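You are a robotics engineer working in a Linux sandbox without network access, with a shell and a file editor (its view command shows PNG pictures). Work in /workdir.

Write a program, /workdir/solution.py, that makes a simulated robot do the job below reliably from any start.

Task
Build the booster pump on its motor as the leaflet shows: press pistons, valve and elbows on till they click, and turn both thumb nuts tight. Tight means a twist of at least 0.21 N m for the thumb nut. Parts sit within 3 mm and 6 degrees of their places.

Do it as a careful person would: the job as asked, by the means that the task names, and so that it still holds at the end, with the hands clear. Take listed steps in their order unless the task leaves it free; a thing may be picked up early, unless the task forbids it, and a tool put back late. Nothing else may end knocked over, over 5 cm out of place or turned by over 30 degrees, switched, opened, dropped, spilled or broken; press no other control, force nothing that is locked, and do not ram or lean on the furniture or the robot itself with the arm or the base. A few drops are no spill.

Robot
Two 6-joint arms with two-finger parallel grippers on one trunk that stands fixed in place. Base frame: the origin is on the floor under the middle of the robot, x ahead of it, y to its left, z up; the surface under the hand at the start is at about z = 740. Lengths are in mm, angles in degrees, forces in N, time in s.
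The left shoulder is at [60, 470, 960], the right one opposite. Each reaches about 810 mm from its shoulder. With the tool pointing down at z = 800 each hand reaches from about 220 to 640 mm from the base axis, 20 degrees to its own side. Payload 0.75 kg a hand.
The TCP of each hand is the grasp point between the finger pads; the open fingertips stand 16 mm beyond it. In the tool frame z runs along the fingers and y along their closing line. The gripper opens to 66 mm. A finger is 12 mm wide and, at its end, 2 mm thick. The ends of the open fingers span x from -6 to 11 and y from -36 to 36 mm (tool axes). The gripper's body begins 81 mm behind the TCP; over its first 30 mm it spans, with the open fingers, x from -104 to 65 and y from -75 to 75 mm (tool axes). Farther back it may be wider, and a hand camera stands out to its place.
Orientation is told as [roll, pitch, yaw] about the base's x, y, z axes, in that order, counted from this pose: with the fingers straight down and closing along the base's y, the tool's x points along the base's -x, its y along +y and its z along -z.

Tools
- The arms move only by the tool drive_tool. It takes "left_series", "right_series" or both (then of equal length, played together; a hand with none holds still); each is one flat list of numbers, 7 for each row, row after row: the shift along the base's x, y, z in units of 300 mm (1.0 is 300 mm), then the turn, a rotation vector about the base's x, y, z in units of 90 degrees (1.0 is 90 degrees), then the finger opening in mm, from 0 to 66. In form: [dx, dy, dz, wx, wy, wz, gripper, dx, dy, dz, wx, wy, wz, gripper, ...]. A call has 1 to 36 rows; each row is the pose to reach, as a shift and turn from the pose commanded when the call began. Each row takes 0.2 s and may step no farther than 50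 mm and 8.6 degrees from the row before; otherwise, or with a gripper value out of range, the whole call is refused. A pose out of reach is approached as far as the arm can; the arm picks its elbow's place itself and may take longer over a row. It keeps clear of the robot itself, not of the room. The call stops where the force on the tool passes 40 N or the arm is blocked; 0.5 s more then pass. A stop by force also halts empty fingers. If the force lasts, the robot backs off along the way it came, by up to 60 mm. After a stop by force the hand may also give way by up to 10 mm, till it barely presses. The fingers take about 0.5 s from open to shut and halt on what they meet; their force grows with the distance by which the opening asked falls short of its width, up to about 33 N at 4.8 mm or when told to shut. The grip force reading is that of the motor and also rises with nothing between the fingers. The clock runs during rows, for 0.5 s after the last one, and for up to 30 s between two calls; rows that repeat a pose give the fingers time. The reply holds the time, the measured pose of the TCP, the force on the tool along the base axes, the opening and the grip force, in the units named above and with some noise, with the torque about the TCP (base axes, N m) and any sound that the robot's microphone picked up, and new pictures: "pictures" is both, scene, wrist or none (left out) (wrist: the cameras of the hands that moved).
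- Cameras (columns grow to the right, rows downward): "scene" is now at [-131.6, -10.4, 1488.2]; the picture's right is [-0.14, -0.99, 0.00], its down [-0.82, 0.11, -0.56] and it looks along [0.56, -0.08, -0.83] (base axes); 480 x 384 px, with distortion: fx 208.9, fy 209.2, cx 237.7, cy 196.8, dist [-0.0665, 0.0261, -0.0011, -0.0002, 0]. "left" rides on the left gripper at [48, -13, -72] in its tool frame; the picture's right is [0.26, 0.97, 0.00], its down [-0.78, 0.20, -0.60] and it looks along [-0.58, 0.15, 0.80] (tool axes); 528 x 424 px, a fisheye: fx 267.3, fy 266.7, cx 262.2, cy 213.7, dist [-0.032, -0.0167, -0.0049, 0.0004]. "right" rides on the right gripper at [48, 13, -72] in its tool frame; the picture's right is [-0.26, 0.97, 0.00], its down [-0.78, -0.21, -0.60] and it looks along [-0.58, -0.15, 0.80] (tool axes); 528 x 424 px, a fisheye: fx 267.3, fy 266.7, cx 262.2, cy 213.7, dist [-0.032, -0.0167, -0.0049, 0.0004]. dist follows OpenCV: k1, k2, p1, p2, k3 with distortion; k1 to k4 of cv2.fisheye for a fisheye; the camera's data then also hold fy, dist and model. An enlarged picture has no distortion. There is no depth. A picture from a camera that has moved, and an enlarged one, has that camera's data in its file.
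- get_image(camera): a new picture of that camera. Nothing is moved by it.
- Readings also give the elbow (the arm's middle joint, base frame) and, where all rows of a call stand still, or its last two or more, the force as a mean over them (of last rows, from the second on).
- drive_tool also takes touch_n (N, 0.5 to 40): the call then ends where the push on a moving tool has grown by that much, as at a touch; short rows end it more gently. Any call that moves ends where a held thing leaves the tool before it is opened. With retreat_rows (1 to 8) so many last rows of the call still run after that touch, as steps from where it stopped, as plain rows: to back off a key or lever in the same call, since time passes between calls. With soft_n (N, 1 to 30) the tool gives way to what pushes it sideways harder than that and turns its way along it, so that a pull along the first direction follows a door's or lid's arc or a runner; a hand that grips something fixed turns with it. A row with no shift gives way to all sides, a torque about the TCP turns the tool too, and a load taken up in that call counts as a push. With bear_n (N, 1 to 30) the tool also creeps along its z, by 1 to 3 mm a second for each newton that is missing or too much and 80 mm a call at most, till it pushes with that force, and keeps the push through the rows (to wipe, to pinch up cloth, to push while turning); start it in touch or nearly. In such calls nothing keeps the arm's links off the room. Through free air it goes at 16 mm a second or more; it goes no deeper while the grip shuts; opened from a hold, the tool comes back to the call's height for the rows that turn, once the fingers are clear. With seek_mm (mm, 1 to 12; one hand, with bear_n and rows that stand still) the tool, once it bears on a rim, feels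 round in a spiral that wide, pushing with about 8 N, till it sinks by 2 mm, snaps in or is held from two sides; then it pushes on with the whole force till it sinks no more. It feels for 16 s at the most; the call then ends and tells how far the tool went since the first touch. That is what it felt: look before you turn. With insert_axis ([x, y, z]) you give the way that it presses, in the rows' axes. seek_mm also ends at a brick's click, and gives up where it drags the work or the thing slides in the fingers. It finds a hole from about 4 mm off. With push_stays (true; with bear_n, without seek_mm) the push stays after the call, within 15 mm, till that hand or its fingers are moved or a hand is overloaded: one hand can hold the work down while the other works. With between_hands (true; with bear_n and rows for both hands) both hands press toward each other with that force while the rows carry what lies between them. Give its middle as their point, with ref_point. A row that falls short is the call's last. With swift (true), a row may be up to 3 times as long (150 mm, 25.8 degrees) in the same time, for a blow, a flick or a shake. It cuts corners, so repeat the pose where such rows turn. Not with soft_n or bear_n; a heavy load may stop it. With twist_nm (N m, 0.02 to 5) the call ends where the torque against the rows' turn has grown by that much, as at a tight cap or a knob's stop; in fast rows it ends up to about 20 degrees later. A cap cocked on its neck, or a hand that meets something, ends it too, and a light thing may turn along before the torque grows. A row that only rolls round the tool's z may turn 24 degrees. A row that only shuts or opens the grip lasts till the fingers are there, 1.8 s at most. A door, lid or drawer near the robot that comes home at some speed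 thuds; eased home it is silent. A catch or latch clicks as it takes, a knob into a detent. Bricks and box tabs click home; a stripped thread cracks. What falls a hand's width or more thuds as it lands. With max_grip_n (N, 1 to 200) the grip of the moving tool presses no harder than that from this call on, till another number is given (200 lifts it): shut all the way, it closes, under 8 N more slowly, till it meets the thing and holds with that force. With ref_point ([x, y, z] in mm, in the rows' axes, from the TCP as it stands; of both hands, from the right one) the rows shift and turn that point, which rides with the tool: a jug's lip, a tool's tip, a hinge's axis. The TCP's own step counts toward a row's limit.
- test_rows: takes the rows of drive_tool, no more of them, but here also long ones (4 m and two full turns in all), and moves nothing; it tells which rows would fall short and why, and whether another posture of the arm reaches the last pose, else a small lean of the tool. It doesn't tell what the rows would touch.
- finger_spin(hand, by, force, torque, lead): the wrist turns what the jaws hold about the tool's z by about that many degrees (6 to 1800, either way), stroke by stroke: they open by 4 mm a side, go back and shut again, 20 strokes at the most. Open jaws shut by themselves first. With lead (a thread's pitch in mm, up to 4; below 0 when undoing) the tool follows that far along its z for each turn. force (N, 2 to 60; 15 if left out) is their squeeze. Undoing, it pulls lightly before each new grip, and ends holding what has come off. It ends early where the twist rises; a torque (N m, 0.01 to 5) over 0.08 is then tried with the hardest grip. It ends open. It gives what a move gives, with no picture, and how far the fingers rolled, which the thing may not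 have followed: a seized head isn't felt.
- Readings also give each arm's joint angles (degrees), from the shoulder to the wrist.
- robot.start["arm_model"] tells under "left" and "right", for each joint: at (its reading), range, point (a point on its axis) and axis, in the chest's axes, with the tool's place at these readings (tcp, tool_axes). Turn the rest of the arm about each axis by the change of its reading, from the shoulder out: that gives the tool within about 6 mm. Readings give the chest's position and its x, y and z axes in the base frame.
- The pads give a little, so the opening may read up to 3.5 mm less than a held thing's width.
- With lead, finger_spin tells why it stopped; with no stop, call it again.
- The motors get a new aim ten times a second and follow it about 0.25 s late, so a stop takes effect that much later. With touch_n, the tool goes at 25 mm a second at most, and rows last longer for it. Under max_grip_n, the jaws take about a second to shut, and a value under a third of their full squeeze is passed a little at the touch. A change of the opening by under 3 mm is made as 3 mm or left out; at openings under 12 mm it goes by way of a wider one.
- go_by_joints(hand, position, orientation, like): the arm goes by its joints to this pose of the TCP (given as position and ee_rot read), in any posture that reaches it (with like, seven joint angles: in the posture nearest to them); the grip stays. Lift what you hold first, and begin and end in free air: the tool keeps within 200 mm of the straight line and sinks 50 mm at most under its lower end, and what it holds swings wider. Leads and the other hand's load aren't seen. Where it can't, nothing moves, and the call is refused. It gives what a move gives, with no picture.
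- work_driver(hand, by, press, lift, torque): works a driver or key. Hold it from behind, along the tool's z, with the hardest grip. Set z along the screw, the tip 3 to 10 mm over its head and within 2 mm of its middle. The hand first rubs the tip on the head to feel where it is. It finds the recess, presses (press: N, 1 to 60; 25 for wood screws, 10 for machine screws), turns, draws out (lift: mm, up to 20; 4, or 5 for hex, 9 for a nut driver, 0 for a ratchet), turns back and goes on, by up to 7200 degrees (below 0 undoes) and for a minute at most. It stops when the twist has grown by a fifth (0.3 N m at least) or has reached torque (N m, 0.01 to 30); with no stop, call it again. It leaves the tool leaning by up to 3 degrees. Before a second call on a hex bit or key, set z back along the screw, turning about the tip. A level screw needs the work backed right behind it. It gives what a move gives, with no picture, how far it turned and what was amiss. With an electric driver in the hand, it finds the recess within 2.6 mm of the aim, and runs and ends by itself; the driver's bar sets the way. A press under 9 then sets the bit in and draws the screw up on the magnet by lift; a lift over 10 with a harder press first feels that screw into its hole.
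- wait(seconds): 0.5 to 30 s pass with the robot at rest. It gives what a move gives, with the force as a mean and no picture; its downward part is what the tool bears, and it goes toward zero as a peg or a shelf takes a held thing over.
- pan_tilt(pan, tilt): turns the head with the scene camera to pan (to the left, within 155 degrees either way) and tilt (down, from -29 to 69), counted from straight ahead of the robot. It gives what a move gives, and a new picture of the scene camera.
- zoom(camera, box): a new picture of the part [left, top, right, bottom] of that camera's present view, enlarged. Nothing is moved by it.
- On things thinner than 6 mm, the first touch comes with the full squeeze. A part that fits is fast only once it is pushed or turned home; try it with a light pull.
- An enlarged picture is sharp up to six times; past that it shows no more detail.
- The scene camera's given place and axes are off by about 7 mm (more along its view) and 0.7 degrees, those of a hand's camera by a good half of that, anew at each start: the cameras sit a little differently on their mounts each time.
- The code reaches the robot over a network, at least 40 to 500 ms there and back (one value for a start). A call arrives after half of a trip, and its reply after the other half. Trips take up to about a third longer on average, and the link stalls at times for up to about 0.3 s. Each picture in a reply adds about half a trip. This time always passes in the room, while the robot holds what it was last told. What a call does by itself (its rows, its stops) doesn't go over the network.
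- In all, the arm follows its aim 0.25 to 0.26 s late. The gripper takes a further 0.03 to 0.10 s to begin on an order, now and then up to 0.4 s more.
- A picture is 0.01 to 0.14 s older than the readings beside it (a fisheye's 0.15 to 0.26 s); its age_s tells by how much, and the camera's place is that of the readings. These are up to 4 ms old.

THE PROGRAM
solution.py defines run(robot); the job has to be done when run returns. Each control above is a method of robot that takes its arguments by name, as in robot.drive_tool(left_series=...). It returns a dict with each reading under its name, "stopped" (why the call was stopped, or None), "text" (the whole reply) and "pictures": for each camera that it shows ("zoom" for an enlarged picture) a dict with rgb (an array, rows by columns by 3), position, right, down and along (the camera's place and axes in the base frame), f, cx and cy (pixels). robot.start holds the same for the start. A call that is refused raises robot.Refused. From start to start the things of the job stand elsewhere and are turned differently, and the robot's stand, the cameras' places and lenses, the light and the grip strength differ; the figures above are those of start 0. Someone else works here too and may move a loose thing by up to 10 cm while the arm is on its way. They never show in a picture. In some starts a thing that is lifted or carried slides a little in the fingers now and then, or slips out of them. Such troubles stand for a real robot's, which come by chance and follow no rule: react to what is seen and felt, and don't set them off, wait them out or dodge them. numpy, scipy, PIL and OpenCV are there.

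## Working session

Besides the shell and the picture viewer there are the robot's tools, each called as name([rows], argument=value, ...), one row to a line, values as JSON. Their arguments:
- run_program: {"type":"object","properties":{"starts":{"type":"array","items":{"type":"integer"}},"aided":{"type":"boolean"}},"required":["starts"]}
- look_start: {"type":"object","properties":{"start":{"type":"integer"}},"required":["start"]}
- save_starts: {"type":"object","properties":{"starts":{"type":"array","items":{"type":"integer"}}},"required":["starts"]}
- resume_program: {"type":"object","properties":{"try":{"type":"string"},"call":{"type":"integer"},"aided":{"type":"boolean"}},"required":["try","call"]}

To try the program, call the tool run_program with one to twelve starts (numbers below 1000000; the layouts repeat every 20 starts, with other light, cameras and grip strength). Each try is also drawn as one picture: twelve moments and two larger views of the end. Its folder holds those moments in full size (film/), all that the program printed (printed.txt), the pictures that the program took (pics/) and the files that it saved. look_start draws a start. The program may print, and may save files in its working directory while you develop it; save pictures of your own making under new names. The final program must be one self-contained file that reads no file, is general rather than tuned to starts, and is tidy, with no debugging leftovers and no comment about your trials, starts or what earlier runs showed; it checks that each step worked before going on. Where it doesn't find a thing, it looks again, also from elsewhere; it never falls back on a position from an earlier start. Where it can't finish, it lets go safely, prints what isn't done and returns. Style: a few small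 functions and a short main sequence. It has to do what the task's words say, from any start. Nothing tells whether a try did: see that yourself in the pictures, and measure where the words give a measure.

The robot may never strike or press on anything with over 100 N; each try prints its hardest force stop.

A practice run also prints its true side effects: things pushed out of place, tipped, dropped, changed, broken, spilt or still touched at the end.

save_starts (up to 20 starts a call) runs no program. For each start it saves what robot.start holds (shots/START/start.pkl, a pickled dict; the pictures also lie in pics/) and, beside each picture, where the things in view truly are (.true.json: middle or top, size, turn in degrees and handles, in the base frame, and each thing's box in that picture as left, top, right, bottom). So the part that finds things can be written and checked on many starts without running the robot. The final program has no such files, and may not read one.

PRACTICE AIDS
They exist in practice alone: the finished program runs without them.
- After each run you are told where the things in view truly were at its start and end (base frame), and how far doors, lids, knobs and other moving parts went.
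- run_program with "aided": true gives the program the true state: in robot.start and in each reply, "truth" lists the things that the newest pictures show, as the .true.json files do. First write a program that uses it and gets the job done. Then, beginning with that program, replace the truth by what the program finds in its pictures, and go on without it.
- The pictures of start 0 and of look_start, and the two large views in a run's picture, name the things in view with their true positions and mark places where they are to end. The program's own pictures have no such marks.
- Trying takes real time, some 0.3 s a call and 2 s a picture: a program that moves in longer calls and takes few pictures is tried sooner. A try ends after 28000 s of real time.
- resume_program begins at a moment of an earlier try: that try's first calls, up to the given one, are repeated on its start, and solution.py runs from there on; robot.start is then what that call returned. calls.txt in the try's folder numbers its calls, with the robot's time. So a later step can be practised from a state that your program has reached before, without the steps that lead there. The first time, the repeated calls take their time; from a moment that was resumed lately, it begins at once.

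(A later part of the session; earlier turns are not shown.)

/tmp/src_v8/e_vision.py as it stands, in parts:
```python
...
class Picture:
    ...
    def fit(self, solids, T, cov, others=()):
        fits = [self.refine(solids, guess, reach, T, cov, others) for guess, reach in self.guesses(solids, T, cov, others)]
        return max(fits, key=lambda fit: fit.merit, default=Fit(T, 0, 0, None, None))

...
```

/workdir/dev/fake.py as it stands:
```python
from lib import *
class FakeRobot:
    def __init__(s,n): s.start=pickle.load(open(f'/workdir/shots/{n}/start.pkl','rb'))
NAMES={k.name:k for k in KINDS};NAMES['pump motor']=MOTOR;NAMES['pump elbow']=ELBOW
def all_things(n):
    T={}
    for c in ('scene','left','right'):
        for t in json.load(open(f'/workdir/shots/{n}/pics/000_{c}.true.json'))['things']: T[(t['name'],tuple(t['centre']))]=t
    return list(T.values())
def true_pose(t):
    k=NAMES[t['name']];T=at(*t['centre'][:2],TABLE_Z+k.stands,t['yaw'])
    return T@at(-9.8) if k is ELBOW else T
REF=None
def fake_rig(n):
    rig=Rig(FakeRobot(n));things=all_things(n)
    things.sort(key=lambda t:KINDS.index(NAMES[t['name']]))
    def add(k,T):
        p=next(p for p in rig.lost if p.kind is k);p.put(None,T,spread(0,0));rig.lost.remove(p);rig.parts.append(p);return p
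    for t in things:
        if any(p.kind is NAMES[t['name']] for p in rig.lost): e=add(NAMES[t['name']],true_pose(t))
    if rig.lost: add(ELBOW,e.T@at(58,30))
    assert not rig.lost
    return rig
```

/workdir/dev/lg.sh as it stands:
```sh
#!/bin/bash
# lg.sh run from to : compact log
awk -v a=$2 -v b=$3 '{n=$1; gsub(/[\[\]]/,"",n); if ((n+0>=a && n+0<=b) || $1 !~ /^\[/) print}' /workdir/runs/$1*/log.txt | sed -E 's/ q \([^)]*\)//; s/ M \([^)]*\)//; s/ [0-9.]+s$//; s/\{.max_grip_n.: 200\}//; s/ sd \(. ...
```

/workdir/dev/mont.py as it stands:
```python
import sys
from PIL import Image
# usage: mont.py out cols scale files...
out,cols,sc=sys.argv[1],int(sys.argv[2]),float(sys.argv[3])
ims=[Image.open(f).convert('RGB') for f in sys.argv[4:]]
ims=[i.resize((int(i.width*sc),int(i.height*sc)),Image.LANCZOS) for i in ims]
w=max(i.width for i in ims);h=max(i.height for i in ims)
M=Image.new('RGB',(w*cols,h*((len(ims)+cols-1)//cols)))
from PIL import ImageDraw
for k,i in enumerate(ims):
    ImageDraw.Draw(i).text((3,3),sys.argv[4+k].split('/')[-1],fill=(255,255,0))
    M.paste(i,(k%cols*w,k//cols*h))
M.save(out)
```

```bash
cd /workdir; dev/lg.sh 041_start86 469 484 170; echo; dev/lg.sh 041_start95 521 586 170
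```

```text
[469]   fit p468 right outlet valve  ok  sh 0.86 me 0.85 n 125 d (-1.2 -0.4 0.6 -0.2 -0.0 0.0)
[469]   fit p468 right valve plate   ok  sh 0.68 me 0.67 n 117 d (-0.3 0.2 0.5 -0.1 -0.0 -0.0)
[469]   fit p468 right motor         BAD sh 0.00 me 0.00 n 0 d (0.0 -0.0 0.0 -0.0 -0.0 -0.0)
[469]   fit p469 left  outlet valve  ok  sh 0.64 me 0.64 n 111 d (-0.3 -0.3 -0.2 -0.1 -0.1 0.2)
[469]   fit p469 left  valve plate   ok  sh 0.85 me 0.84 n 251 d (-0.5 -0.2 0.4 0.0 0.0 -0.0)
[469]   fit p469 left  motor         BAD sh 0.32 me 0.32 n 153 d (0.0 0.2 -0.0 -0.0 -0.0 0.0)
[469] SEAT outlet valve 1 (-0.0 0.1 0.4 -0.2 0.0 0.0)
[469] ==== checkpoint 10 real
[469]       motor (516.9 -36.8 851.2 -0.1 -0.1 136.6)
[469]       drive housing (-0.7 0.1 0.2 0.0 -0.0 -0.3)
[469]       valve plate (-1.0 -0.1 23.5 0.1 -0.0 0.1)
[469]       piston (-11.2 -11.3 23.1 -0.0 -0.0 -2.0)
[469]       piston (-11.7 10.8 23.1 -0.0 -0.0 1.1)
[469]       wobble plate (0.1 -0.4 4.0 0.0 -0.0 0.1)
[469]       piston (10.1 -10.8 23.0 -0.0 -0.0 -0.8)
[469]       piston (10.0 10.0 23.3 -0.0 -0.0 -0.9)
[469]       diaphragm (0.1 0.1 19.8 -0.0 -0.0 -0.0)
[469]       cam bearing (-0.2 -0.5 0.3 -0.0 0.0 0.6)
[469]       outlet valve (-1.1 0.0 38.7 0.1 -0.0 -0.2)
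[469] ==== step 10 head gasket t649
[469] plan left head gasket w6.2 lean 45 heading 21 world lean 45 
[470] R t652 Fingers to (515.9 -40.4 944.9) err (0.5 1.1 7.7) rot (0.5 -0.5 0.1) F (-2.5 -2.5 -1.8) M 0.01 g 16.6 
[471] R t656 Fingers to (372.0 -147.3 1023.4) err (3.3 4.0 13.6) rot (0.6 -0.8 0.6) F (2.6 3.1 1.8) M 0.03 g 65.5 
[471] -- pick
[472] L t661 Fingers to (623.3 217.8 805.2) err (-1.4 -0.3 -0.3) rot (-0.0 -0.9 -1.3) F (-2.5 2.9 0.4) M -0.06 g 18.2 
[473]   fit p473 left  head gasket   ok  sh 0.98 me 0.95 n 229 d (-4.0 0.3 1.0 -0.0 -0.1 -0.8)
[474] L t663 Fingers to (619.8 217.8 769.9) err (0.7 0.1 0.8) rot (-0.0 -0.3 0.0) F (-1.3 0.8 1.6) M 0.09 g 18.2 
[475]   fit p475 left  head gasket   ok  sh 0.98 me 0.97 n 223 d (-0.4 -0.0 -0.2 -0.0 -0.1 -0.1)
[475]   fit p475 left  Fingers       ok  sh 0.88 me 0.88 n 172 d (0.0 -0.0 0.0 -0.0 0.0 -0.0)
[476] L t664 Fingers to (619.6 217.8 763.9) err (-0.8 -0.6 0.3) rot (0.1 0.7 0.1) F (-3.6 2.9 1.8) M -0.01 g 18.2 
[477] L t666 Fingers to (619.6 217.8 754.4) err (0.9 -0.2 -0.2) rot (-0.2 -0.3 -0.1) F (0.8 -1.2 0.9) M 0.09 g 18.2 
[478] L t667 tips (620.6 217.6 753.7) F (-0.1 -2.3 3.1) M 0.07 g 5.1 
[479] L t669 head gasket to (606.1 239.1 797.5) err (-2.1 1.2 -10.9) rot (0.6 1.0 -0.2) F (4.4 -3.0 -3.2) M -0.11 g 4.6 
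[479] -- bring_over
[480]   fit p480 left  head gasket   ok  sh 0.87 me 0.87 n 139 d (0.2 -0.6 0.2 3.0 0.4 1.2)
[481] L t670 head gasket to (605.0 240.2 802.0) err (-1.7 -0.1 -0.7) rot (0.2 0.3 -0.0) F (3.0 -1.8 -1.8) M -0.08 g 5.5 
[482] STOPPED stopped in row 1 (left hand): the held thing left the tool; the commanded pose is now the measured one
[482] TEXT stopped in row 1 (left hand): the held thing left the tool; the commanded pose is now the measured one
[482] PRINT Trouble: the head gasket slipped out of the fingers.
[482] -- stand_back
[482] -- let_go
[483] L t672 head gasket to (516.8 -36.8 950.5) err (86.1 277.3 -149.2) rot (4.3 0.3 46.2) F (2.0 -1.8 -0.4) M 0.07 g 9.9 
[484] L t674 Fingers to (616.9 219.6 831.8) err (3.9 -3.0 3.3) rot (-0.3 -0.2 0.4) F (1.3 -1.7 -2.6) M -0.08 g 9.9 

[521]   fit p520 right outlet valve  ok  sh 0.83 me 0.83 n 118 d (-0.4 -0.1 -0.2 -0.0 -0.5 -1.5)
[521]   fit p520 right valve plate   ok  sh 0.75 me 0.74 n 118 d (-0.3 -0.1 0.4 0.1 -0.0 -0.1)
[521]   fit p520 right motor         ok  sh 1.00 me 0.99 n 34 d (0.1 0.0 0.1 0.0 0.1 0.1)
[521]   fit p521 left  outlet valve  ok  sh 0.67 me 0.67 n 118 d (-0.1 -0.3 0.2 -0.0 0.3 0.3)
[521]   fit p521 left  valve plate   ok  sh 0.80 me 0.79 n 258 d (-0.4 0.0 0.1 -0.0 -0.0 -0.1)
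[521]   fit p521 left  motor         ok  sh 0.84 me 0.82 n 177 d (0.2 0.2 -0.1 0.0 0.1 0.0)
[521] SEAT outlet valve 1 (-0.3 0.1 0.6 -0.1 -0.3 -1.1)
[521] ==== checkpoint 10 real
[521]       motor (545.1 -34.9 851.4 0.1 -0.1 28.9)
[521]       valve plate (0.3 -0.4 23.6 0.0 0.2 -0.1)
[521]       drive housing (0.9 -0.0 0.3 0.0 0.1 0.1)
[521]       piston (-11.1 -10.8 23.5 0.1 0.1 -1.7)
[521]       piston (-10.4 11.1 23.6 0.1 0.1 3.4)
[521]       piston (11.7 -10.9 23.6 0.1 0.1 -1.2)
[521]       wobble plate (0.5 0.2 4.2 0.0 0.1 0.3)
[521]       cam bearing (0.3 -0.0 0.3 0.0 -0.0 -0.3)
[521]       outlet valve (0.2 -0.4 38.9 0.0 0.1 -1.2)
[521]       piston (11.7 11.0 23.5 0.1 0.1 -3.0)
[521]       diaphragm (0.1 0.3 20.2 0.1 0.1 -0.3)
[521] ==== step 10 head gasket t689
[521] plan left head gasket w6.2 lean 15 heading 173 world lean 15 via (455 55 740) tilt 0
[522] R t699 Fingers to (544.7 -35.4 944.9) err (0.5 0.1 -1.0) rot (0.0 0.1 -0.1) F (1.0 1.4 -1.7) M 0.0 g 16.8 
[523] R t705 Fingers to (380.0 -470.0 990.0) err (2.9 -0.9 10.6) rot (-0.2 -1.4 0.3) F (4.5 -0.5 1.1) M 0.01 g 65.9 
[523] -- pick
[524] L t709 Fingers to (613.0 200.1 803.0) err (-2.1 2.0 0.4) rot (0.7 -0.8 0.6) F (-4.8 1.4 0.7) M -0.01 g 17.6 
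[525]   fit p525 left  head gasket   ok  sh 1.00 me 1.00 n 186 d (-0.8 0.1 0.1 0.0 -0.1 0.0)
[526] L t711 Fingers to (612.4 200.2 767.3) err (-1.0 -1.2 -0.3) rot (-0.1 0.1 0.2) F (-4.4 2.1 1.8) M 0.03 g 17.6 
[527]   fit p527 left  head gasket   ok  sh 0.96 me 0.96 n 162 d (0.1 -0.2 0.2 0.1 -0.1 -0.1)
[527]   fit p527 left  Fingers       ok  sh 0.91 me 0.91 n 174 d (-0.0 -0.0 0.0 -0.1 0.0 -0.0)
[528] L t712 Fingers to (612.5 200.1 761.3) err (0.4 0.2 1.1) rot (0.2 -0.1 -0.0) F (-3.4 2.0 1.0) M 0.02 g 17.6 
[529] L t713 Fingers to (612.5 200.1 751.8) err (-0.5 0.2 -0.7) rot (0.2 0.2 -0.1) F (-1.2 0.9 1.9) M 0.02 g 17.6 
[530] L t714 tips (612.0 200.3 750.9) F (-1.4 0.4 1.3) M 0.0 g 5.5 
[531] L t716 head gasket to (605.8 176.1 797.1) err (1.4 0.2 -7.2) rot (-0.1 0.0 0.1) F (7.1 -3.9 -1.9) M -0.04 g 5.5 
[531] -- put_down
[532]   fit p532 left  head gasket   ok  sh 0.89 me 0.88 n 123 d (-0.0 0.7 -0.1 0.7 -1.2 0.3)
[533] L t717 head gasket to (607.0 176.6 816.5) err (-2.2 1.7 -4.8) rot (0.3 0.7 0.1) F (-0.1 -1.2 -2.4) M -0.03 g 5.5 
[534] L t722 head gasket to (455.1 55.1 944.9) err (1.8 -1.4 13.0) rot (0.2 -2.2 0.4) F (-3.4 4.5 -1.8) M -0.04 g 5.5 
[535] L t726 head gasket to (455.1 55.1 770.0) err (-3.2 1.4 2.6) rot (-0.2 -0.2 0.6) F (1.4 -0.8 0.9) M 0.04 g 5.5 
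[536] L t727 head gasket to (455.1 55.1 758.0) err (-0.9 1.3 0.8) rot (-0.2 -0.6 -0.0) F (-0.1 -1.0 1.5) M 0.02 g 5.5 
[536] -- slide
[537] L t728 head gasket to (455.1 55.1 750.4) err (-0.4 1.7 -1.8) rot (0.2 -0.0 -0.1) F (-3.1 4.7 0.8) M -0.03 g 5.5 
[538] L t729 head gasket to (455.1 55.1 747.1) err (0.3 1.3 -1.4) rot (0.2 0.1 -0.0) F (-3.1 4.2 0.6) M 0.02 g 5.5 
[539] L t730 head gasket to (455.1 55.1 744.1) err (0.9 0.9 0.4) rot (-0.0 0.0 -0.1) F (-2.2 2.3 0.5) M 0.03 g 5.5 
[540] L t730 head gasket to (455.1 55.1 741.1) err (0.8 1.0 1.3) rot (0.0 0.1 -0.1) F (-3.8 3.4 5.0) M 0.0 g 5.5 
[541] L t731 tips (436.8 71.1 741.8) F (-0.1 -1.8 2.4) M 0.02 g 5.5 
[541] -- let_go
[542] L t732 tips (436.4 71.4 741.9) F (-3.6 3.7 3.6) M -0.06 g 17.9 
[543] L t734 Fingers to (436.4 71.4 771.9) err (-0.2 1.3 -8.3) rot (0.1 0.5 -0.2) F (3.1 -4.0 -2.9) M -0.03 g 18.3 
[543] plan right head gasket w6.2 lean 30 heading -173 world lean 30 
[544] L t738 Fingers to (436.2 72.6 917.7) err (0.6 0.8 -5.3) rot (0.6 0.4 -0.3) F (-1.9 0.6 -2.0) M -0.01 g 18.3 
[545] L t743 Fingers to (380.0 470.0 990.0) err (0.3 -2.7 13.6) rot (-1.9 -1.3 0.5) F (2.5 0.5 1.0) M 0.03 g 65.9 
[545] -- pick
[547] R t750 Fingers to (434.0 68.2 919.9) err (-2.5 -1.1 -5.9) rot (-0.1 0.6 0.3) F (-3.7 -4.8 -0.5) M -0.02 g 18.3 
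[548] R t753 Fingers to (434.0 68.2 793.4) err (-1.3 0.6 1.6) rot (0.2 0.1 0.4) F (-0.6 -0.1 0.6) M 0.05 g 18.3 
[549]   fit p549 right head gasket   ok  sh 1.00 me 0.99 n 229 d (0.3 2.1 1.0 -0.0 0.1 0.3)
[550] R t755 Fingers to (434.2 69.9 756.9) err (-1.6 -1.8 -2.1) rot (-0.5 0.3 0.1) F (-2.9 -4.1 2.2) M 0.02 g 18.3 
[551]   fit p551 right head gasket   ok  sh 1.00 me 0.99 n 174 d (-0.2 0.3 0.5 -0.0 0.1 0.0)
[551]   fit p551 right Fingers       ok  sh 0.85 me 0.85 n 168 d (0.1 -0.0 0.0 -0.0 0.0 0.0)
[552] R t756 Fingers to (434.1 70.1 751.1) err (0.4 -0.2 1.5) rot (0.2 -0.2 -0.1) F (-2.0 -3.6 1.1) M 0.09 g 18.3 
[553] R t757 Fingers to (434.1 70.1 748.1) err (-0.1 -0.3 -0.9) rot (-0.1 -0.0 -0.3) F (-3.8 -5.1 1.4) M -0.04 g 18.3 
[553] -- slide
[554] R t758 Fingers to (434.1 70.1 744.2) err (-0.7 1.9 2.1) rot (0.3 -0.2 0.5) F (-2.6 -3.4 1.8) M 0.01 g 18.3 
[555] R t758 Fingers to (434.1 70.1 741.2) err (-0.8 1.8 2.3) rot (0.2 -0.1 0.4) F (-4.6 -4.4 4.1) M 0.07 g 18.3 
[556] R t759 Fingers to (434.1 70.1 738.2) err (0.7 2.4 5.1) rot (0.5 -0.3 0.4) F (-4.8 -6.5 5.4) M 0.06 g 18.3 
[557] R t760 Fingers to (434.1 70.1 735.2) err (1.5 3.4 8.2) rot (0.7 -0.3 0.4) F (-5.3 -7.6 8.9) M 0.08 g 18.3 
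[558] R t761 tips (436.0 74.0 743.5) F (-3.6 -3.8 4.3) M -0.04 g 18.3 
[559] R t763 tips (433.6 75.6 743.2) F (-1.8 -2.6 7.6) M 0.03 g 5.1 
[560] R t764 tips (435.3 76.5 745.7) F (-3.6 -4.3 2.8) M -0.02 g 4.7 
[561] R t765 head gasket to (456.0 58.0 785.6) err (-0.3 -2.2 -12.4) rot (-0.8 0.4 -0.2) F (1.6 3.3 -3.5) M -0.04 g 4.7 
[561] -- bring_over
[562]   fit p562 right head gasket   ok  sh 0.58 me 0.52 n 149 d (-0.2 2.2 0.3 0.1 -6.9 5.5)
[563] R t769 head gasket to (455.2 57.8 944.9) err (0.1 0.6 -0.5) rot (-0.1 0.3 -0.3) F (-1.2 -1.9 -2.4) M -0.01 g 4.3 
[564] R t772 head gasket to (545.0 -35.1 950.8) err (0.6 1.8 4.3) rot (0.4 -0.8 0.2) F (6.0 6.1 1.0) M -0.04 g 4.3 
[565] L t776 Fingers to (404.1 86.2 1017.8) err (-2.4 -1.7 -4.4) rot (0.1 0.2 -1.0) F (-1.9 2.0 0.4) M 0.01 g 65.9 
[566]   fit p566 left  motor         ok  sh 0.76 me 0.76 n 430 d (0.2 -0.5 -0.0 -0.0 -0.1 -0.0)
[567] R t778 head gasket to (545.0 -35.2 950.8) err (-0.6 -0.1 6.5) rot (0.2 -0.3 -0.1) F (-3.4 -3.3 -1.4) M 0.04 g 3.9 
[567] -- line_up
[568] R t779 head gasket to (545.0 -35.2 939.8) err (-0.2 0.3 5.5) rot (0.6 -0.6 0.0) F (-0.1 0.6 0.4) M -0.03 g 3.9 
[569] R t780 head gasket to (545.0 -35.2 939.8) err (0.4 -0.2 -0.0) rot (0.2 -0.3 0.1) F (-2.0 -1.4 0.0) M -0.01 g 3.9 
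[569] -- measure
[571]   fit p570 right head gasket   BAD sh 0.37 me 0.35 n 146 d (0.3 0.4 0.9 2.2 -1.3 -0.6)
[571]   fit p570 right motor         ok  sh 0.76 me 0.75 n 221 d (-0.0 -0.4 0.0 -0.1 0.0 -0.1)
[571]   fit p571 left  head gasket   BAD sh 0.39 me 0.37 n 163 d (0.5 0.7 -0.2 3.0 -1.9 1.7)
[571]   fit p571 left  motor         ok  sh 0.90 me 0.89 n 137 d (0.2 0.5 0.0 0.0 0.0 0.1)
[572]   fit p572 right head gasket   BAD sh 0.49 me 0.47 n 141 d (0.4 1.1 2.2 1.2 -1.6 -3.4)
[573]   fit p573 right head gasket   ok  sh 0.70 me 0.69 n 130 d (2.6 4.7 2.9 3.4 3.8 12.4)
[574] STOPPED stopped in row 2 (right hand): the held thing left the tool; the commanded pose is now the measured one
[574] TEXT stopped in row 2 (right hand): the held thing left the tool; the commanded pose is now the measured one
[574] PRINT Trouble: the head gasket slipped out of the fingers.
[574] -- stand_back
[574] -- let_go
[575] R t784 head gasket to (545.0 -35.2 931.8) err (2.2 -0.9 6.9) rot (-1.1 -2.8 7.1) F (1.3 1.8 1.2) M 0.0 g 10.1 
[576] R t786 Fingers to (539.1 -12.6 971.8) err (1.4 0.4 5.3) rot (-0.1 -0.4 -0.4) F (-2.8 -1.4 -2.7) M 0.0 g 10.1 
[577] L t790 Fingers to (380.0 470.0 990.0) err (0.4 4.0 5.1) rot (0.7 -0.5 0.7) F (1.9 -0.3 0.1) M 0.0 g 65.9 
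[579] R t796 Fingers to (380.0 -470.0 990.0) err (0.1 3.6 9.5) rot (0.7 -1.0 -0.0) F (3.7 0.3 0.0) M 0.02 g 65.9 
[580] L t801 Fingers to (404.1 86.1 1017.8) err (-4.1 -0.3 -6.7) rot (0.1 0.7 -0.3) F (-1.2 1.8 0.0) M 0.0 g 65.9 
[581]   fit p581 left  motor         ok  sh 0.65 me 0.65 n 430 d (0.3 0.1 0.1 0.0 -0.1 -0.0)
[582] R t806 Fingers to (403.9 -145.3 1026.6) err (1.7 -3.4 -7.5) rot (-0.6 0.3 0.3) F (-2.7 -3.0 -0.7) M 0.01 g 65.9 
[582] -- measure
[584]   fit p583 right head gasket   ok  sh 0.65 me 0.65 n 209 d (-0.2 0.4 -1.5 -0.1 0.1 -0.1)
[584]   fit p583 right motor         ok  sh 0.72 me 0.72 n 323 d (0.3 0.9 0.7 0.0 -0.1 0.1)
[584]   fit p584 left  head gasket   ok  sh 0.55 me 0.54 n 208 d (0.3 -0.0 -0.4 0.2 -0.1 -0.1)
[584]   fit p584 left  motor         ok  sh 0.67 me 0.67 n 317 d (0.1 0.2 -0.1 -0.0 -0.0 0.0)
[584] paint 0.13
[584] paint 0.62
[584] SEAT head gasket 1 (-0.2 -0.3 -1.3 -0.1 0.1 -0.3)
[584] -- measure
[586]   fit p585 right head gasket   ok  sh 0.69 me 0.68 n 207 d (-0.1 -0.6 -2.2 -0.1 0.1 -0.3)
[586]   fit p585 right motor         ok  sh 0.76 me 0.75 n 322 d (0.0 -0.2 -0.0 0.0 -0.0 -0.0)
[586]   fit p586 left  head gasket   ok  sh 0.56 me 0.56 n 208 d (0.2 -0.1 -0.2 0.2 -0.0 -0.1)
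[586]   fit p586 left  motor         ok  sh 0.68 me 0.67 n 317 d (0.0 0.0 -0.0 -0.0 -0.0 -0.0)
[586] paint 0.13
[586] paint 0.55
[586] SEAT head gasket 1 (-0.2 -0.4 -1.3 -0.1 0.1 -0.3)
[586] ==== checkpoint 11 real
[586]       motor (545.1 -35.1 851.2 0.1 -0.2 28.8)
[586]       valve plate (0.3 -0.4 23.6 0.0 0.2 -0.1)
[586]       drive housing (0.9 -0.0 0.3 0.0 0.1 0.1)
[586]       piston (-11.1 -10.8 23.5 0.1 0.1 -1.7)
[586]       piston (-10.4 11.1 23.6 0.1 0.1 3.4)
[586]       piston (11.7 -10.9 23.6 0.1 0.1 -1.2)
[586]       wobble plate (0.5 0.2 4.2 0.0 0.1 0.3)
[586]       cam bearing (0.3 -0.0 0.3 0.0 -0.0 -0.3)
[586]       outlet valve (0.2 -0.4 38.9 0.0 0.1 -1.2)
[586]       piston (11.7 11.0 23.5 0.1 0.1 -3.0)
[586]       diaphragm (0.1 0.3 20.2 0.1 0.1 -0.3)
[586]       head gasket (-0.4 -0.2 37.3 -0.0 0.0 -0.2)
[586] ==== step 11 pump head t806
[586] plan right pump head w56 lean 30 heading 7 world lean 30 
[586] -- pick
```

```bash
cd /workdir; for r in 029_start0 037_start29 040_start63 040_start66 040_start72 040_start79 041_start86 041_start95 041_start81; do echo "## $r"; awk '/==== step 10/{f=1} /==== step 11/{f=0} f' runs/$r/log.txt | grep -E "plan|STOPPED|PRINT|DROPPING|^\[[0-9]+\] [LR] t" | sed -E 's/^\[[0-9]+\] [LR] t.* g ([0-9.]+) q.*/\1/' | awk '{ if ($0 ~ /^[0-9.]+$/) { if ($0<8) printf "%s ", $0 } else { printf "\n%s\n", substr($0,1,110) } }' | grep -v '^$' | head -14; echo; done; ls runs/041_start86/fit_04[789]* runs/041_start86/fit_05[0-7]*
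```

```text
## 029_start0
[523] plan left head gasket 2.1 lean 5
[523] plan right head gasket inf 
6.1 6.1 6.1 6.1 6.1 6.1 6.1 6.1 6.1 6.1 6.1 6.1 6.1 6.1 6.1 6.1 6.1 5.7 5.7 5.7 5.7 5.7 

## 037_start29
[475] plan left head gasket 6.1 lean 30 heading 21
6.2 5.9 5.9 5.9 5.9 5.9 5.9 5.9 5.9 5.9 5.9 5.9 5.9 5.9 5.9 5.9 5.9 5.9 5.9 5.9 5.9 5.9 5.9 5.9 5.9 

## 040_start63
[459] plan left head gasket 2.5 lean 15 heading -7
5.3 5.3 5.3 5.3 5.3 5.3 5.3 5.3 5.3 5.3 5.3 5.3 5.3 

## 040_start66
[456] plan left head gasket 8.0 lean 40 heading 14
4.1 4.1 4.1 
[470] STOPPED stopped in row 8 (left hand): the held thing left the tool; the commanded pose is now the measur
[470] PRINT Trouble: the head gasket slipped out of the fingers.
[482] plan left head gasket 7.2 lean 40 heading -166
[487] PRINT Trouble: the head gasket is not where it was.
[550] plan left head gasket 7.1 lean 40 heading -166
[555] PRINT Trouble: the head gasket is not where it was.
[618] plan left head gasket 7.1 lean 40 heading -166
[623] PRINT Trouble: the head gasket is not where it was.
[628] PRINT FAILED at step 10 head gasket

## 040_start72
[559] plan None head gasket inf 
[559] plan left head gasket 0.4 lean 0 heading -0
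[559] plan right head gasket 2.9 lean 20 heading 14
[559] plan left head gasket 0.7 lean 10 heading -0
[559] plan right head gasket 4.2 lean 30 heading 0
[559] plan left head gasket 0.7 lean 0 heading -0
[559] plan right head gasket 2.7 lean 20 heading 14
[559] plan left head gasket 1.0 lean 10 heading -14
[559] plan right head gasket 3.0 lean 25 heading 14
[559] plan left head gasket 0.5 lean 5 heading -0
[559] plan right head gasket 2.7 lean 20 heading 14
[559] plan left head gasket 0.5 lean 0 heading -0
[559] plan right head gasket 2.6 lean 20 heading -7
[559] plan left head gasket 0.4 lean 5 heading -0

## 040_start79
[547] plan None head gasket inf 
[547] plan left head gasket 1.5 lean 20 heading -14
[547] plan right head gasket 6.0 lean 30 heading 21
[547] plan left head gasket 4.2 lean 35 heading -14
[547] plan None head gasket inf 
[547] plan left head gasket 3.2 lean 25 heading -21
[547] plan right head gasket 3.5 lean 20 heading 7
[547] plan left head gasket 3.9 lean 30 heading -21
[547] plan right head gasket 6.7 lean 30 heading 21
[547] plan left head gasket 2.4 lean 25 heading 14
[547] plan right head gasket 3.1 lean 15 heading -7
[547] plan left head gasket 3.3 lean 25 heading 21
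[547] plan right head gasket 4.4 lean 30 heading 0
[547] plan left head gasket 2.1 lean 25 heading 7

## 041_start86
[469] plan left head gasket w6.2 lean 45 heading 21 world lean 45  0s
5.1 4.6 5.5 
[482] STOPPED stopped in row 1 (left hand): the held thing left the tool; the commanded pose is now the measur
[482] PRINT Trouble: the head gasket slipped out of the fingers.
[498] plan left head gasket w6.2 lean 40 heading -14 world lean 43  0s
5.8 5.8 5.8 
[515] PRINT Trouble: the head gasket sits too far askew in the fingers.
5.8 5.8 5.8 5.8 5.8 5.8 5.8 5.8 5.8 5.8 5.8 5.8 5.8 
[535] plan left head gasket w6.2 lean 40 heading -14 world lean 40  1s
4.1 3.9 3.9 
[552] PRINT Trouble: the head gasket sits too far askew in the fingers.
3.9 3.9 3.9 3.9 3.9 3.9 3.9 3.9 3.9 3.9 3.9 3.9 3.9 
[571] plan left head gasket w6.2 lean 40 heading -14 world lean 40  0s
4.1 4.1 4.1 4.1 4.1 4.1 4.1 4.1 4.1 4.1 4.1 4.1 4.1 4.1 4.1 4.1 4.1 4.1 

## 041_start95
[521] plan left head gasket w6.2 lean 15 heading 173 world lean 15 via (455 55 740) tilt 0 7s
5.5 5.5 5.5 5.5 5.5 5.5 5.5 5.5 5.5 5.5 5.5 
[543] plan right head gasket w6.2 lean 30 heading -173 world lean 30  1s
5.1 4.7 4.7 4.3 4.3 3.9 3.9 3.9 
[574] STOPPED stopped in row 2 (right hand): the held thing left the tool; the commanded pose is now the measu
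[574] PRINT Trouble: the head gasket slipped out of the fingers.

## 041_start81
[1142] plan left head gasket w6.2 lean 10 heading 180 world lean 10  1s
5.9 5.9 5.9 
[1152] DROPPING head gasket (469 184 873)
[1153] PRINT Trouble: the head gasket slipped out of the fingers.
[1164] plan left head gasket w6.2 lean 10 heading 7 world lean 21  1s
5.0 5.0 5.0 5.0 5.0 5.0 5.0 5.0 5.0 5.0 5.0 5.0 5.0 

runs/041_start86/fit_0473.jpg
runs/041_start86/fit_0475.jpg
runs/041_start86/fit_0480.jpg
runs/041_start86/fit_0496.jpg
runs/041_start86/fit_0498.jpg
runs/041_start86/fit_0501.jpg
runs/041_start86/fit_0503.jpg
runs/041_start86/fit_0514.jpg
runs/041_start86/fit_0515.jpg
runs/041_start86/fit_0516.jpg
runs/041_start86/fit_0519.jpg
runs/041_start86/fit_0538.jpg
runs/041_start86/fit_0540.jpg
runs/041_start86/fit_0552.jpg
runs/041_start86/fit_0553.jpg
runs/041_start86/fit_0555.jpg
runs/041_start86/fit_0574.jpg
runs/041_start86/fit_0576.jpg
```

```bash
cd /workdir; python3 dev/mont.py /tmp/m.png 4 0.66 runs/041_start86/fit_0475.jpg runs/041_start86/fit_0480.jpg runs/041_start95/fit_0527.jpg runs/041_start95/fit_0532.jpg runs/041_start95/fit_0551.jpg runs/041_start95/fit_0562.jpg runs/041_start95/fit_0571.jpg runs/041_start95/fit_0573.jpg runs/041_start95/fit_0583.jpg runs/041_start95/fit_0584.jpg runs/041_start86/fit_0512.jpg runs/041_start86/fit_0515.jpg
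```

```text
Traceback (most recent call last):
  File "/workdir/dev/mont.py", line 5, in <module>
    ims=[Image.open(f).convert('RGB') for f in sys.argv[4:]]
         ~~~~~~~~~~^^^
FileNotFoundError: [Errno 2] No such file or directory: 'runs/041_start86/fit_0512.jpg'
```

View /tmp/m.png

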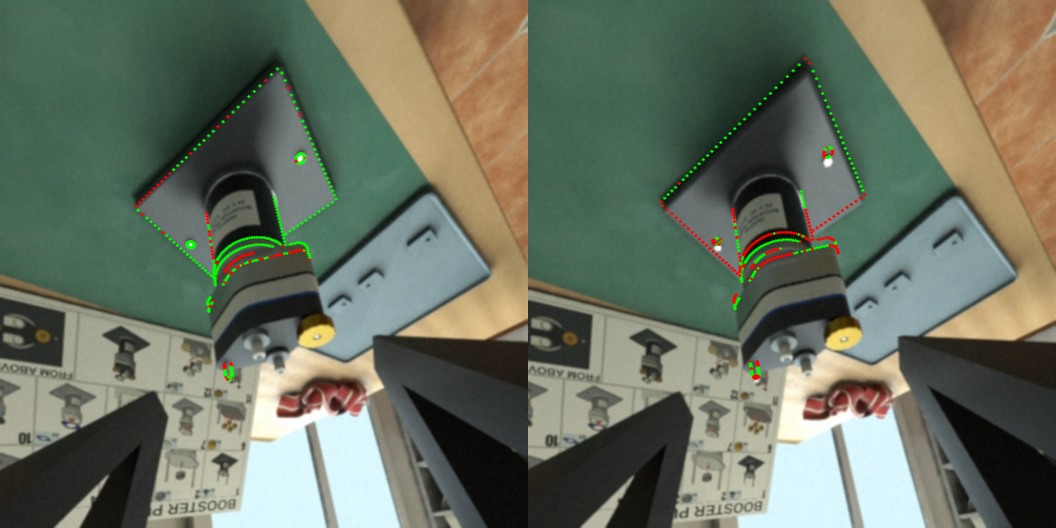

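```bash
cd /workdir; python3 dev/mont.py /tmp/m.png 4 0.66 runs/041_start86/fit_0475.jpg runs/041_start86/fit_0480.jpg runs/041_start95/fit_0527.jpg runs/041_start95/fit_0532.jpg runs/041_start95/fit_0551.jpg runs/041_start95/fit_0562.jpg runs/041_start95/fit_0571.jpg runs/041_start95/fit_0573.jpg runs/041_start95/fit_0583.jpg runs/041_start95/fit_0584.jpg runs/041_start86/fit_0515.jpg runs/041_start86/fit_0552.jpg
```

```text
(no output)
```

View /tmp/m.png

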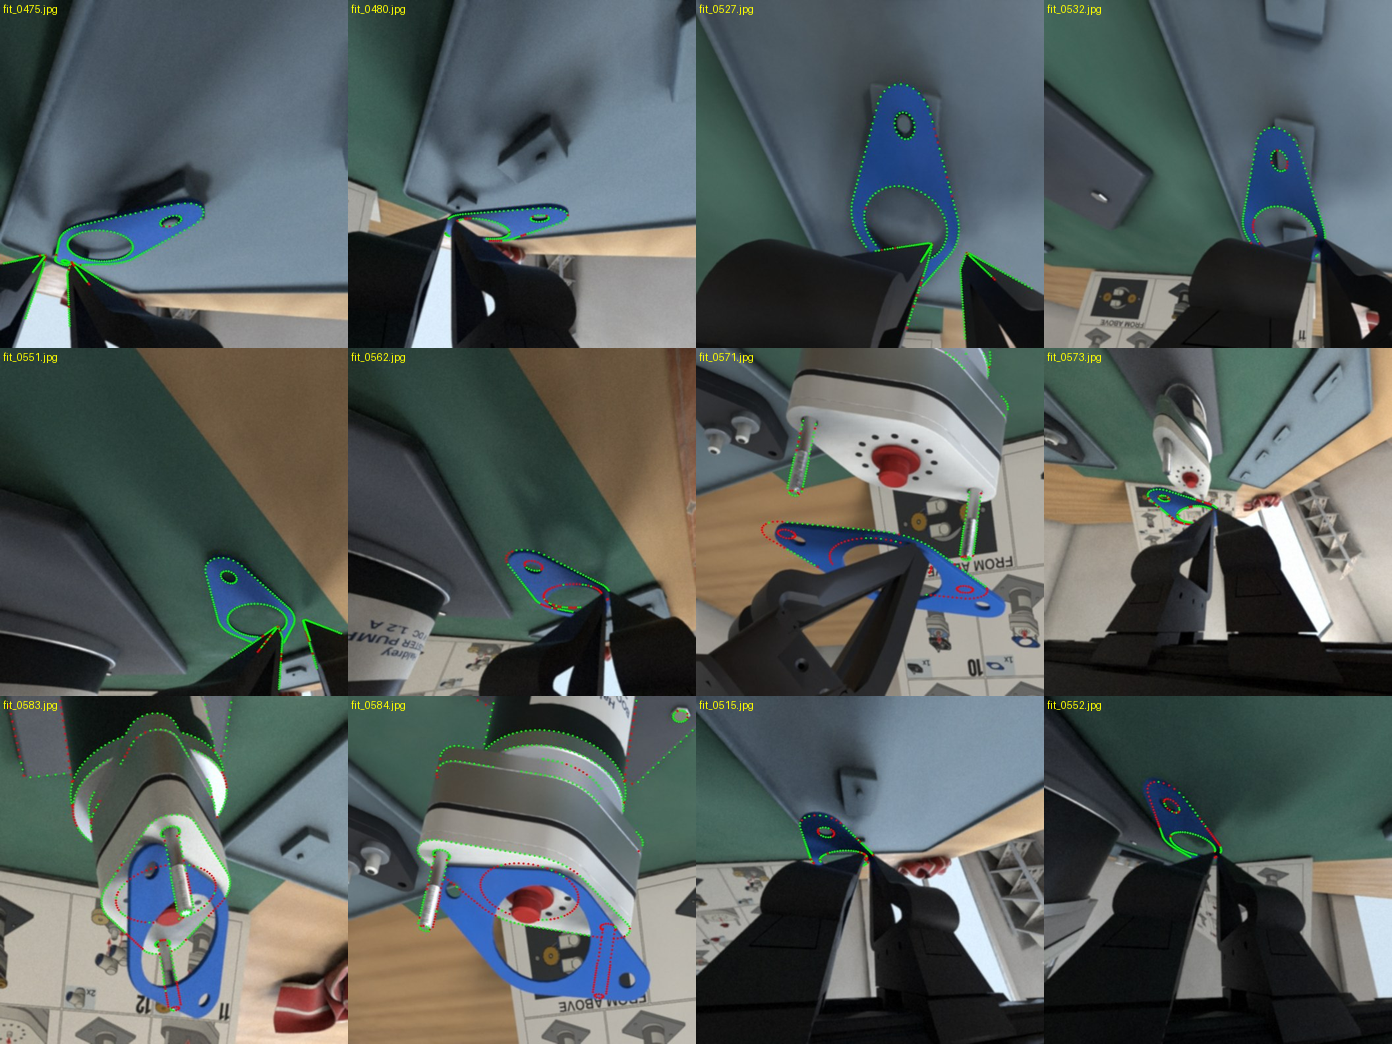

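```bash
cd /workdir; cat > /tmp/g.sh <<'E'
awk '/==== step 10/{f=1} /==== step 11/{f=0} f' runs/$1/log.txt | grep -E "^\[[0-9]+\] (-- pick|-- put_down|GUIDED|PRINT|[LR] t|  fit.*gasket)" | sed -E 's/^\[([0-9]+)\] ([LR]) t[0-9]+ n[0-9]+ tips \(\S+ \S+ (\S+)\).* g ([0-9.]+) q.*/\2z\3:\4/; s/^\[[0-9]+\] [LR] t.* g ([0-9.]+) q.*/\1/; s/^\[[0-9]+\] +fit (p[0-9]+) .*sh ([0-9.]+).* d \(\S+ \S+ \S+ (\S+ \S+ \S+)\) sd.*/[\1 \2 \3]/' | awk '{ if ($0 ~ /^[0-9.]+$/) { if ($0<8 && $0!=last) printf "%s ", $0; last=$0 } else if ($0 ~ /-- /) printf "\n%s ", $0; else printf "%s ", $0 }'; echo
E
for r in 040_start72 040_start79 041_start86; do echo "## $r"; bash /tmp/g.sh $r; done; grep -E "plan.*gasket" runs/040_start7[29]/log.txt | tail -0; dev/py p1.py diaph,head\ g 12 15 17 19 10 6
```

```text
## 040_start72

[561] -- pick [p564 1.00 -0.1 -0.1 -0.0] [p566 0.99 -0.1 -0.0 -0.1] Lz749.2:6.0 6.0 
[570] -- put_down [p571 0.93 -1.4 -0.3 -0.7] Lz739.2:6.0 Lz739.4:17.8 
[586] -- pick [p590 1.00 0.0 0.0 -0.0] [p592 1.00 -0.0 0.0 0.0] Rz742.1:17.8 Rz742.1:4.0 Rz742.1:4.0 5.5 [p603 0.99 3.9 -3.9 7.7] 4.0 4.0 [p610 0.88 -0.3 -0.1 -0.8] [p611 0.94 -0.2 0.2 -0.0] [p614 0.81 -0.0 0.0 -0.0] [p615 0.93 -0.1 0.0 -0.0] [p620 0.88 -0.7 -0.1 -0.2] [p621 0.90 -0.2 0.0 0.0] [621] GUIDED True head gasket (0.4 0.6 -8.1 -0.4 -0.9 -0.2) Rz919.1:4.0 Rz919.1:13.0 [p625 0.93 0.2 0.2 0.1] [p626 0.93 0.1 -0.0 -0.0] 
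## 040_start79

[549] -- pick [p551 0.99 0.0 0.0 -0.2] [p553 0.96 0.0 -0.0 0.0] Lz752.0:5.8 5.8 
[558] -- put_down [p559 0.89 1.1 -0.4 -1.6] Lz742.1:5.8 Lz742.0:17.3 
[577] -- pick [p580 1.00 0.1 0.1 -0.6] [p582 1.00 0.1 -0.0 0.0] Rz741.3:18.5 Rz741.4:4.4 Rz743.5:4.4 4.4 [p593 0.98 0.3 -0.1 5.9] 4.4 [p600 0.95 0.2 0.2 0.5] [p601 0.87 -0.3 0.2 0.0] [p603 0.95 0.0 -0.0 -0.0] [p604 0.93 -0.1 0.1 -0.1] [p613 0.93 1.0 0.5 0.3] [p614 0.90 -0.1 0.1 0.0] [614] GUIDED True head gasket (-0.1 1.0 -6.0 1.0 0.1 0.2) Rz919.0:4.4 Rz919.0:13.4 [p618 0.95 0.5 0.4 0.7] [p619 0.91 -0.5 -0.2 -0.1] 
## 041_start86

[471] -- pick [p473 0.98 -0.0 -0.1 -0.8] [p475 0.98 -0.0 -0.1 -0.1] Lz753.7:5.1 4.6 [p480 0.87 3.0 0.4 1.2] 5.5 [482] PRINT Trouble: the head gasket slipped out of the fingers. [p496 0.89 0.0 0.0 -0.0] [p498 0.97 0.1 -0.2 0.0] 
[499] -- pick [p501 0.96 0.1 0.1 -0.1] [p503 0.97 -0.1 0.2 -0.0] Lz752.0:17.7 Lz750.5:5.8 Lz750.4:5.8 5.8 [p514 0.32 -1.4 2.9 0.3] [p515 0.69 -17.9 3.2 -6.4] [515] PRINT Trouble: the head gasket sits too far askew in the fingers. [p516 0.71 0.0 0.1 -0.1] 
[518] -- put_down [p519 0.71 0.1 -0.1 -0.1] 5.8 Lz746.9:5.8 Lz747.8:17.7 
[535] -- pick [p538 1.00 0.0 0.1 -3.5] [p540 1.00 -0.0 0.0 -0.0] Lz744.1:17.5 Lz743.8:4.1 Lz744.0:3.9 3.9 [p552 0.65 -0.4 0.1 -3.4] [552] PRINT Trouble: the head gasket sits too far askew in the fingers. [p553 0.92 0.6 -0.3 3.5] 
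[554] -- put_down [p555 0.87 0.1 -0.3 0.6] Lz744.4:3.9 Lz744.8:17.9 
[571] -- pick [p574 1.00 0.0 -0.1 -0.5] [p576 1.00 -0.0 -0.0 0.0] Lz743.8:18.4 Lz743.8:4.1 Lz743.9:4.1 4.1 [p590 0.87 -0.7 -0.5 0.1] 4.1 [p597 0.83 0.3 -0.0 0.1] [p598 0.93 -0.2 -0.2 0.1] [p600 0.82 0.1 0.1 0.0] [p601 0.95 -0.0 -0.1 0.0] [p611 0.83 -1.6 -0.4 -0.5] [p612 0.96 -0.1 -0.2 0.2] [612] GUIDED True head gasket (-0.1 -0.2 -6.6 -1.5 0.2 -0.6) Lz921.9:4.1 Lz920.9:13.1 [p616 0.86 -0.2 -0.0 -0.2] [p617 0.96 0.2 0.1 0.1] 
12 di:l45 he:l0>r25 9s
15 di:l40 he:l15>r30 11s
17 di:r35 he:l15>r5 10s
19 di:r30 he:l10>r5 9s
10 di:l20 he:l20 2s
 6 di:l45 he:l45 1s
```

```bash
cd /workdir; grep -E "==== step|PRINT|STOPPED|EXAMINE|TRUTH|search|plan|DROPPING|KEY" runs/041_start93/log.txt | grep -v "heard snap" | sed -E "s/'foot_top_z': //; s/the commanded pose.*//; s/\(the readings.*//" | cut -c1-200 | awk '{k=$0; sub(/^\[[0-9]+\] /,"",k); if (k!=last) print; last=k}' | head -90
```

```text
[29] ==== step 0 cam bearing t87
[29] plan right cam bearing w24 lean 5 heading -0 world lean 5  1s
[41] DROPPING cam bearing (506 -250 873)
[42] KEY heard thud
[42] PRINT Trouble: the cam bearing slipped out of the fingers.
[52]   search p52 cam bearing tilt 0 0.46/0.64(610 -210 743) 0.38/0.50(759 -19 743)
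[52]   search p52 cam bearing tilt 90 0.57/0.79(519 -89 759) 0.56/0.79(523 -89 755)
[54]   search p54 cam bearing tilt 0 0.18/0.27(495 -44 736) 0.16/0.32(503 -81 742)
[54]   search p54 cam bearing tilt 90 0.52/0.94(466 -113 753) 0.41/0.57(485 -113 763)
[56] EXAMINE False cam bearing (519 -83 759) (465.8 -112.9 753.4) tilt 78
[56] TRUTH [([604.0, -215.0, 746.0], [24.0, 24.0, 12.0], -162.0, {'tilt': 180, [740.0, 752.0]})]
[58]   search p58 cam bearing tilt 0 0.18/0.29(686 -302 751) 0.18/0.29(686 -302 751)
[58]   search p58 cam bearing tilt 90 0.62/0.88(685 -288 775) 0.61/0.86(685 -288 774)
[60] EXAMINE False cam bearing (703 -301 755) (684.7 -288.1 775.5) tilt 82
[60] TRUTH [([604.0, -215.0, 746.0], [24.0, 24.0, 12.0], -162.0, {'tilt': 180, [740.0, 752.0]})]
[63]   search p63 cam bearing tilt 0 0.34/0.50(737 40 762) 0.26/0.41(767 9 745)
[63]   search p63 cam bearing tilt 90 0.45/0.70(725 38 755) 0.37/0.56(710 -23 754)
[66] EXAMINE False cam bearing (713 12 756) (727.4 34.4 753.2) tilt 105
[66] TRUTH [([604.0, -215.0, 746.0], [24.0, 24.0, 12.0], -162.0, {'tilt': 180, [740.0, 752.0]})]
[79]   search p79 cam bearing tilt 0 0.45/0.63(610 -211 744) 0.40/0.53(759 -20 743)
[79]   search p79 cam bearing tilt 90 0.54/0.74(531 -92 756) 0.53/0.76(511 -90 755)
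[81]   search p81 cam bearing tilt 0 0.21/0.43(686 -208 738) 0.17/0.28(712 -193 741)
[81]   search p81 cam bearing tilt 90 0.60/0.84(722 -193 759) 0.60/0.86(704 -213 759)
[83] EXAMINE False cam bearing (748 -203 756) (721.3 -193.2 759.8) tilt 84
[83] TRUTH [([604.0, -215.0, 746.0], [24.0, 24.0, 12.0], -162.0, {'tilt': 180, [740.0, 752.0]})]
[85]   search p85 cam bearing tilt 0 0.22/0.33(732 -314 734) 0.20/0.30(750 -324 732)
[85]   search p85 cam bearing tilt 90 0.64/0.89(721 -306 760) 0.63/0.89(743 -340 764)
[87] EXAMINE False cam bearing (763 -317 755) (721.0 -305.6 760.6) tilt 80
[87] TRUTH [([604.0, -215.0, 746.0], [24.0, 24.0, 12.0], -162.0, {'tilt': 180, [740.0, 752.0]})]
[90]   search p90 cam bearing tilt 0 0.24/0.38(678 -165 744) 0.23/0.36(679 -164 743)
[90]   search p90 cam bearing tilt 90 0.61/0.87(739 -221 754) 0.60/0.85(705 -213 757)
[92] EXAMINE False cam bearing (706 -195 752) (738.7 -220.6 754.1) tilt 95
[92] TRUTH [([604.0, -215.0, 746.0], [24.0, 24.0, 12.0], -162.0, {'tilt': 180, [740.0, 752.0]})]
[102]   search p102 cam bearing tilt 0 0.28/0.46(607 -211 744) 0.28/0.46(602 -329 727)
[102]   search p102 cam bearing tilt 90 0.48/0.82(538 -289 753) 0.47/0.75(537 -366 756)
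[104]   search p104 cam bearing tilt 0 0.34/0.44(575 -301 747) 0.25/0.39(551 -328 730)
[104]   search p104 cam bearing tilt 90 0.47/0.88(535 -258 754) 0.45/0.84(522 -282 755)
[106] EXAMINE False cam bearing (540 -294 754) (534.8 -258.5 753.8) tilt 86
[106] TRUTH [([604.0, -215.0, 746.0], [24.0, 24.0, 12.0], -162.0, {'tilt': 180, [740.0, 752.0]})]
[108]   search p108 cam bearing tilt 0 0.26/0.39(535 -393 743) 0.23/0.45(546 -399 740)
[108]   search p108 cam bearing tilt 90 0.48/0.79(546 -371 758) 0.46/0.74(537 -393 755)
[110] EXAMINE False cam bearing (537 -372 756) (545.6 -371.0 757.8) tilt 91
[110] TRUTH [([604.0, -215.0, 746.0], [24.0, 24.0, 12.0], -162.0, {'tilt': 180, [740.0, 752.0]})]
[112]   search p112 cam bearing tilt 0 0.25/0.37(275 -519 744) 0.15/0.33(308 -512 742)
[112]   search p112 cam bearing tilt 90 0.50/0.84(290 -517 767) 0.50/0.85(312 -509 756)
[114] EXAMINE False cam bearing (317 -521 755) (289.4 -517.0 767.4) tilt 90
[114] TRUTH [([604.0, -215.0, 746.0], [24.0, 24.0, 12.0], -162.0, {'tilt': 180, [740.0, 752.0]})]
[124]   search p124 cam bearing tilt 0 0.27/0.36(454 -85 749) 0.24/0.35(459 -81 740)
[124]   search p124 cam bearing tilt 90 0.56/0.83(454 -85 754) 0.55/0.77(601 -10 754)
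[127]   search p127 cam bearing tilt 0 0.20/0.28(461 -104 739) 0.14/0.22(497 -105 748)
[127]   search p127 cam bearing tilt 90 0.54/0.81(453 -108 755) 0.53/0.78(455 -85 753)
[130] EXAMINE False cam bearing (451 -80 754) (452.7 -108.1 755.3) tilt 90
[130] TRUTH [([604.0, -215.0, 746.0], [24.0, 24.0, 12.0], -162.0, {'tilt': 180, [740.0, 752.0]})]
[133]   search p133 cam bearing tilt 0 0.18/0.50(662 -23 754) 0.13/0.31(671 36 751)
[133]   search p133 cam bearing tilt 90 0.12/0.37(663 39 755) 0.12/0.33(657 0 763)
[133] EXAMINE False cam bearing (604 -14 754) (452.7 -108.1 755.3) tilt 90
[133] TRUTH [([604.0, -215.0, 746.0], [24.0, 24.0, 12.0], -162.0, {'tilt': 180, [740.0, 752.0]})]
[138]   search p138 cam bearing tilt 0 0.16/0.38(491 79 740) 0.13/0.32(534 87 743)
[138]   search p138 cam bearing tilt 90 0.20/0.52(541 69 764) 0.20/0.48(523 61 755)
[138] EXAMINE False cam bearing (528 67 761) (452.7 -108.1 755.3) tilt 90
[138] TRUTH [([604.0, -215.0, 746.0], [24.0, 24.0, 12.0], -162.0, {'tilt': 180, [740.0, 752.0]})]
[148]   search p148 cam bearing tilt 0 0.25/0.39(401 117 742) 0.25/0.38(401 117 742)
[148]   search p148 cam bearing tilt 90 0.50/0.77(500 2 757) 0.47/0.80(635 284 752)
[151]   search p151 cam bearing tilt 0 0.59/0.65(455 -59 747) 0.19/0.31(529 -48 744)
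[151]   search p151 cam bearing tilt 90 0.50/0.85(448 -30 756) 0.49/0.81(484 -14 756)
[154] EXAMINE False cam bearing (495 -1 757) (454.7 -58.9 747.0) tilt 8
[154] TRUTH [([604.0, -215.0, 746.0], [24.0, 24.0, 12.0], -162.0, {'tilt': 180, [740.0, 752.0]})]
[157]   search p157 cam bearing tilt 0 0.17/0.44(609 296 741) 0.16/0.40(607 300 746)
[157]   search p157 cam bearing tilt 90 0.33/0.60(602 302 758) 0.32/0.58(613 322 753)
[159] EXAMINE False cam bearing (635 289 753) (600.9 302.7 757.0) tilt 90
[159] TRUTH [([604.0, -215.0, 746.0], [24.0, 24.0, 12.0], -162.0, {'tilt': 180, [740.0, 752.0]})]
[161]   search p161 cam bearing tilt 0 0.23/0.48(399 118 747) 0.22/0.46(398 119 749)
[161]   search p161 cam bearing tilt 90 0.38/0.82(383 111 757) 0.36/0.67(400 125 755)
[163] EXAMINE False cam bearing (359 114 754) (383.2 111.2 757.1) tilt 100
[163] TRUTH [([604.0, -215.0, 746.0], [24.0, 24.0, 12.0], -162.0, {'tilt': 180, [740.0, 752.0]})]
[173]   search p173 cam bearing tilt 0 0.24/0.36(403 115 738) 0.17/0.27(442 103 741)
[173]   search p173 cam bearing tilt 90 0.51/0.86(368 -86 755) 0.49/0.83(367 -80 761)
[177]   search p177 cam bearing tilt 0 0.22/0.33(377 -110 738) 0.21/0.30(379 -114 734)
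[177]   search p177 cam bearing tilt 90 0.37/0.65(382 -113 759) 0.24/0.40(369 -124 764)
[179] EXAMINE False cam bearing (362 -86 754) (381.8 -113.3 759.1) tilt 103
[179] TRUTH [([604.0, -215.0, 746.0], [24.0, 24.0, 12.0], -162.0, {'tilt': 180, [740.0, 752.0]})]
[182]   search p182 cam bearing tilt 0 0.17/0.28(387 -61 740) 0.16/0.25(387 -66 741)
[182]   search p182 cam bearing tilt 90 0.25/0.41(379 -21 755) 0.25/0.39(389 -70 766)
[182] EXAMINE False cam bearing (362 -62 758) (381.8 -113.3 759.1) tilt 103
[182] TRUTH [([604.0, -215.0, 746.0], [24.0, 24.0, 12.0], -162.0, {'tilt': 180, [740.0, 752.0]})]
[185]   search p185 cam bearing tilt 0 0.17/0.26(387 -66 741) 0.15/0.23(387 -74 735)
[185]   search p185 cam bearing tilt 90 0.26/0.41(389 -26 763) 0.26/0.41(383 -22 761)
[185] EXAMINE False cam bearing (362 -43 754) (381.8 -113.3 759.1) tilt 103
[185] TRUTH [([604.0, -215.0, 746.0], [24.0, 24.0, 12.0], -162.0, {'tilt': 180, [740.0, 752.0]})]
[185] PRINT Trouble: the cam bearing is not to be seen.
```

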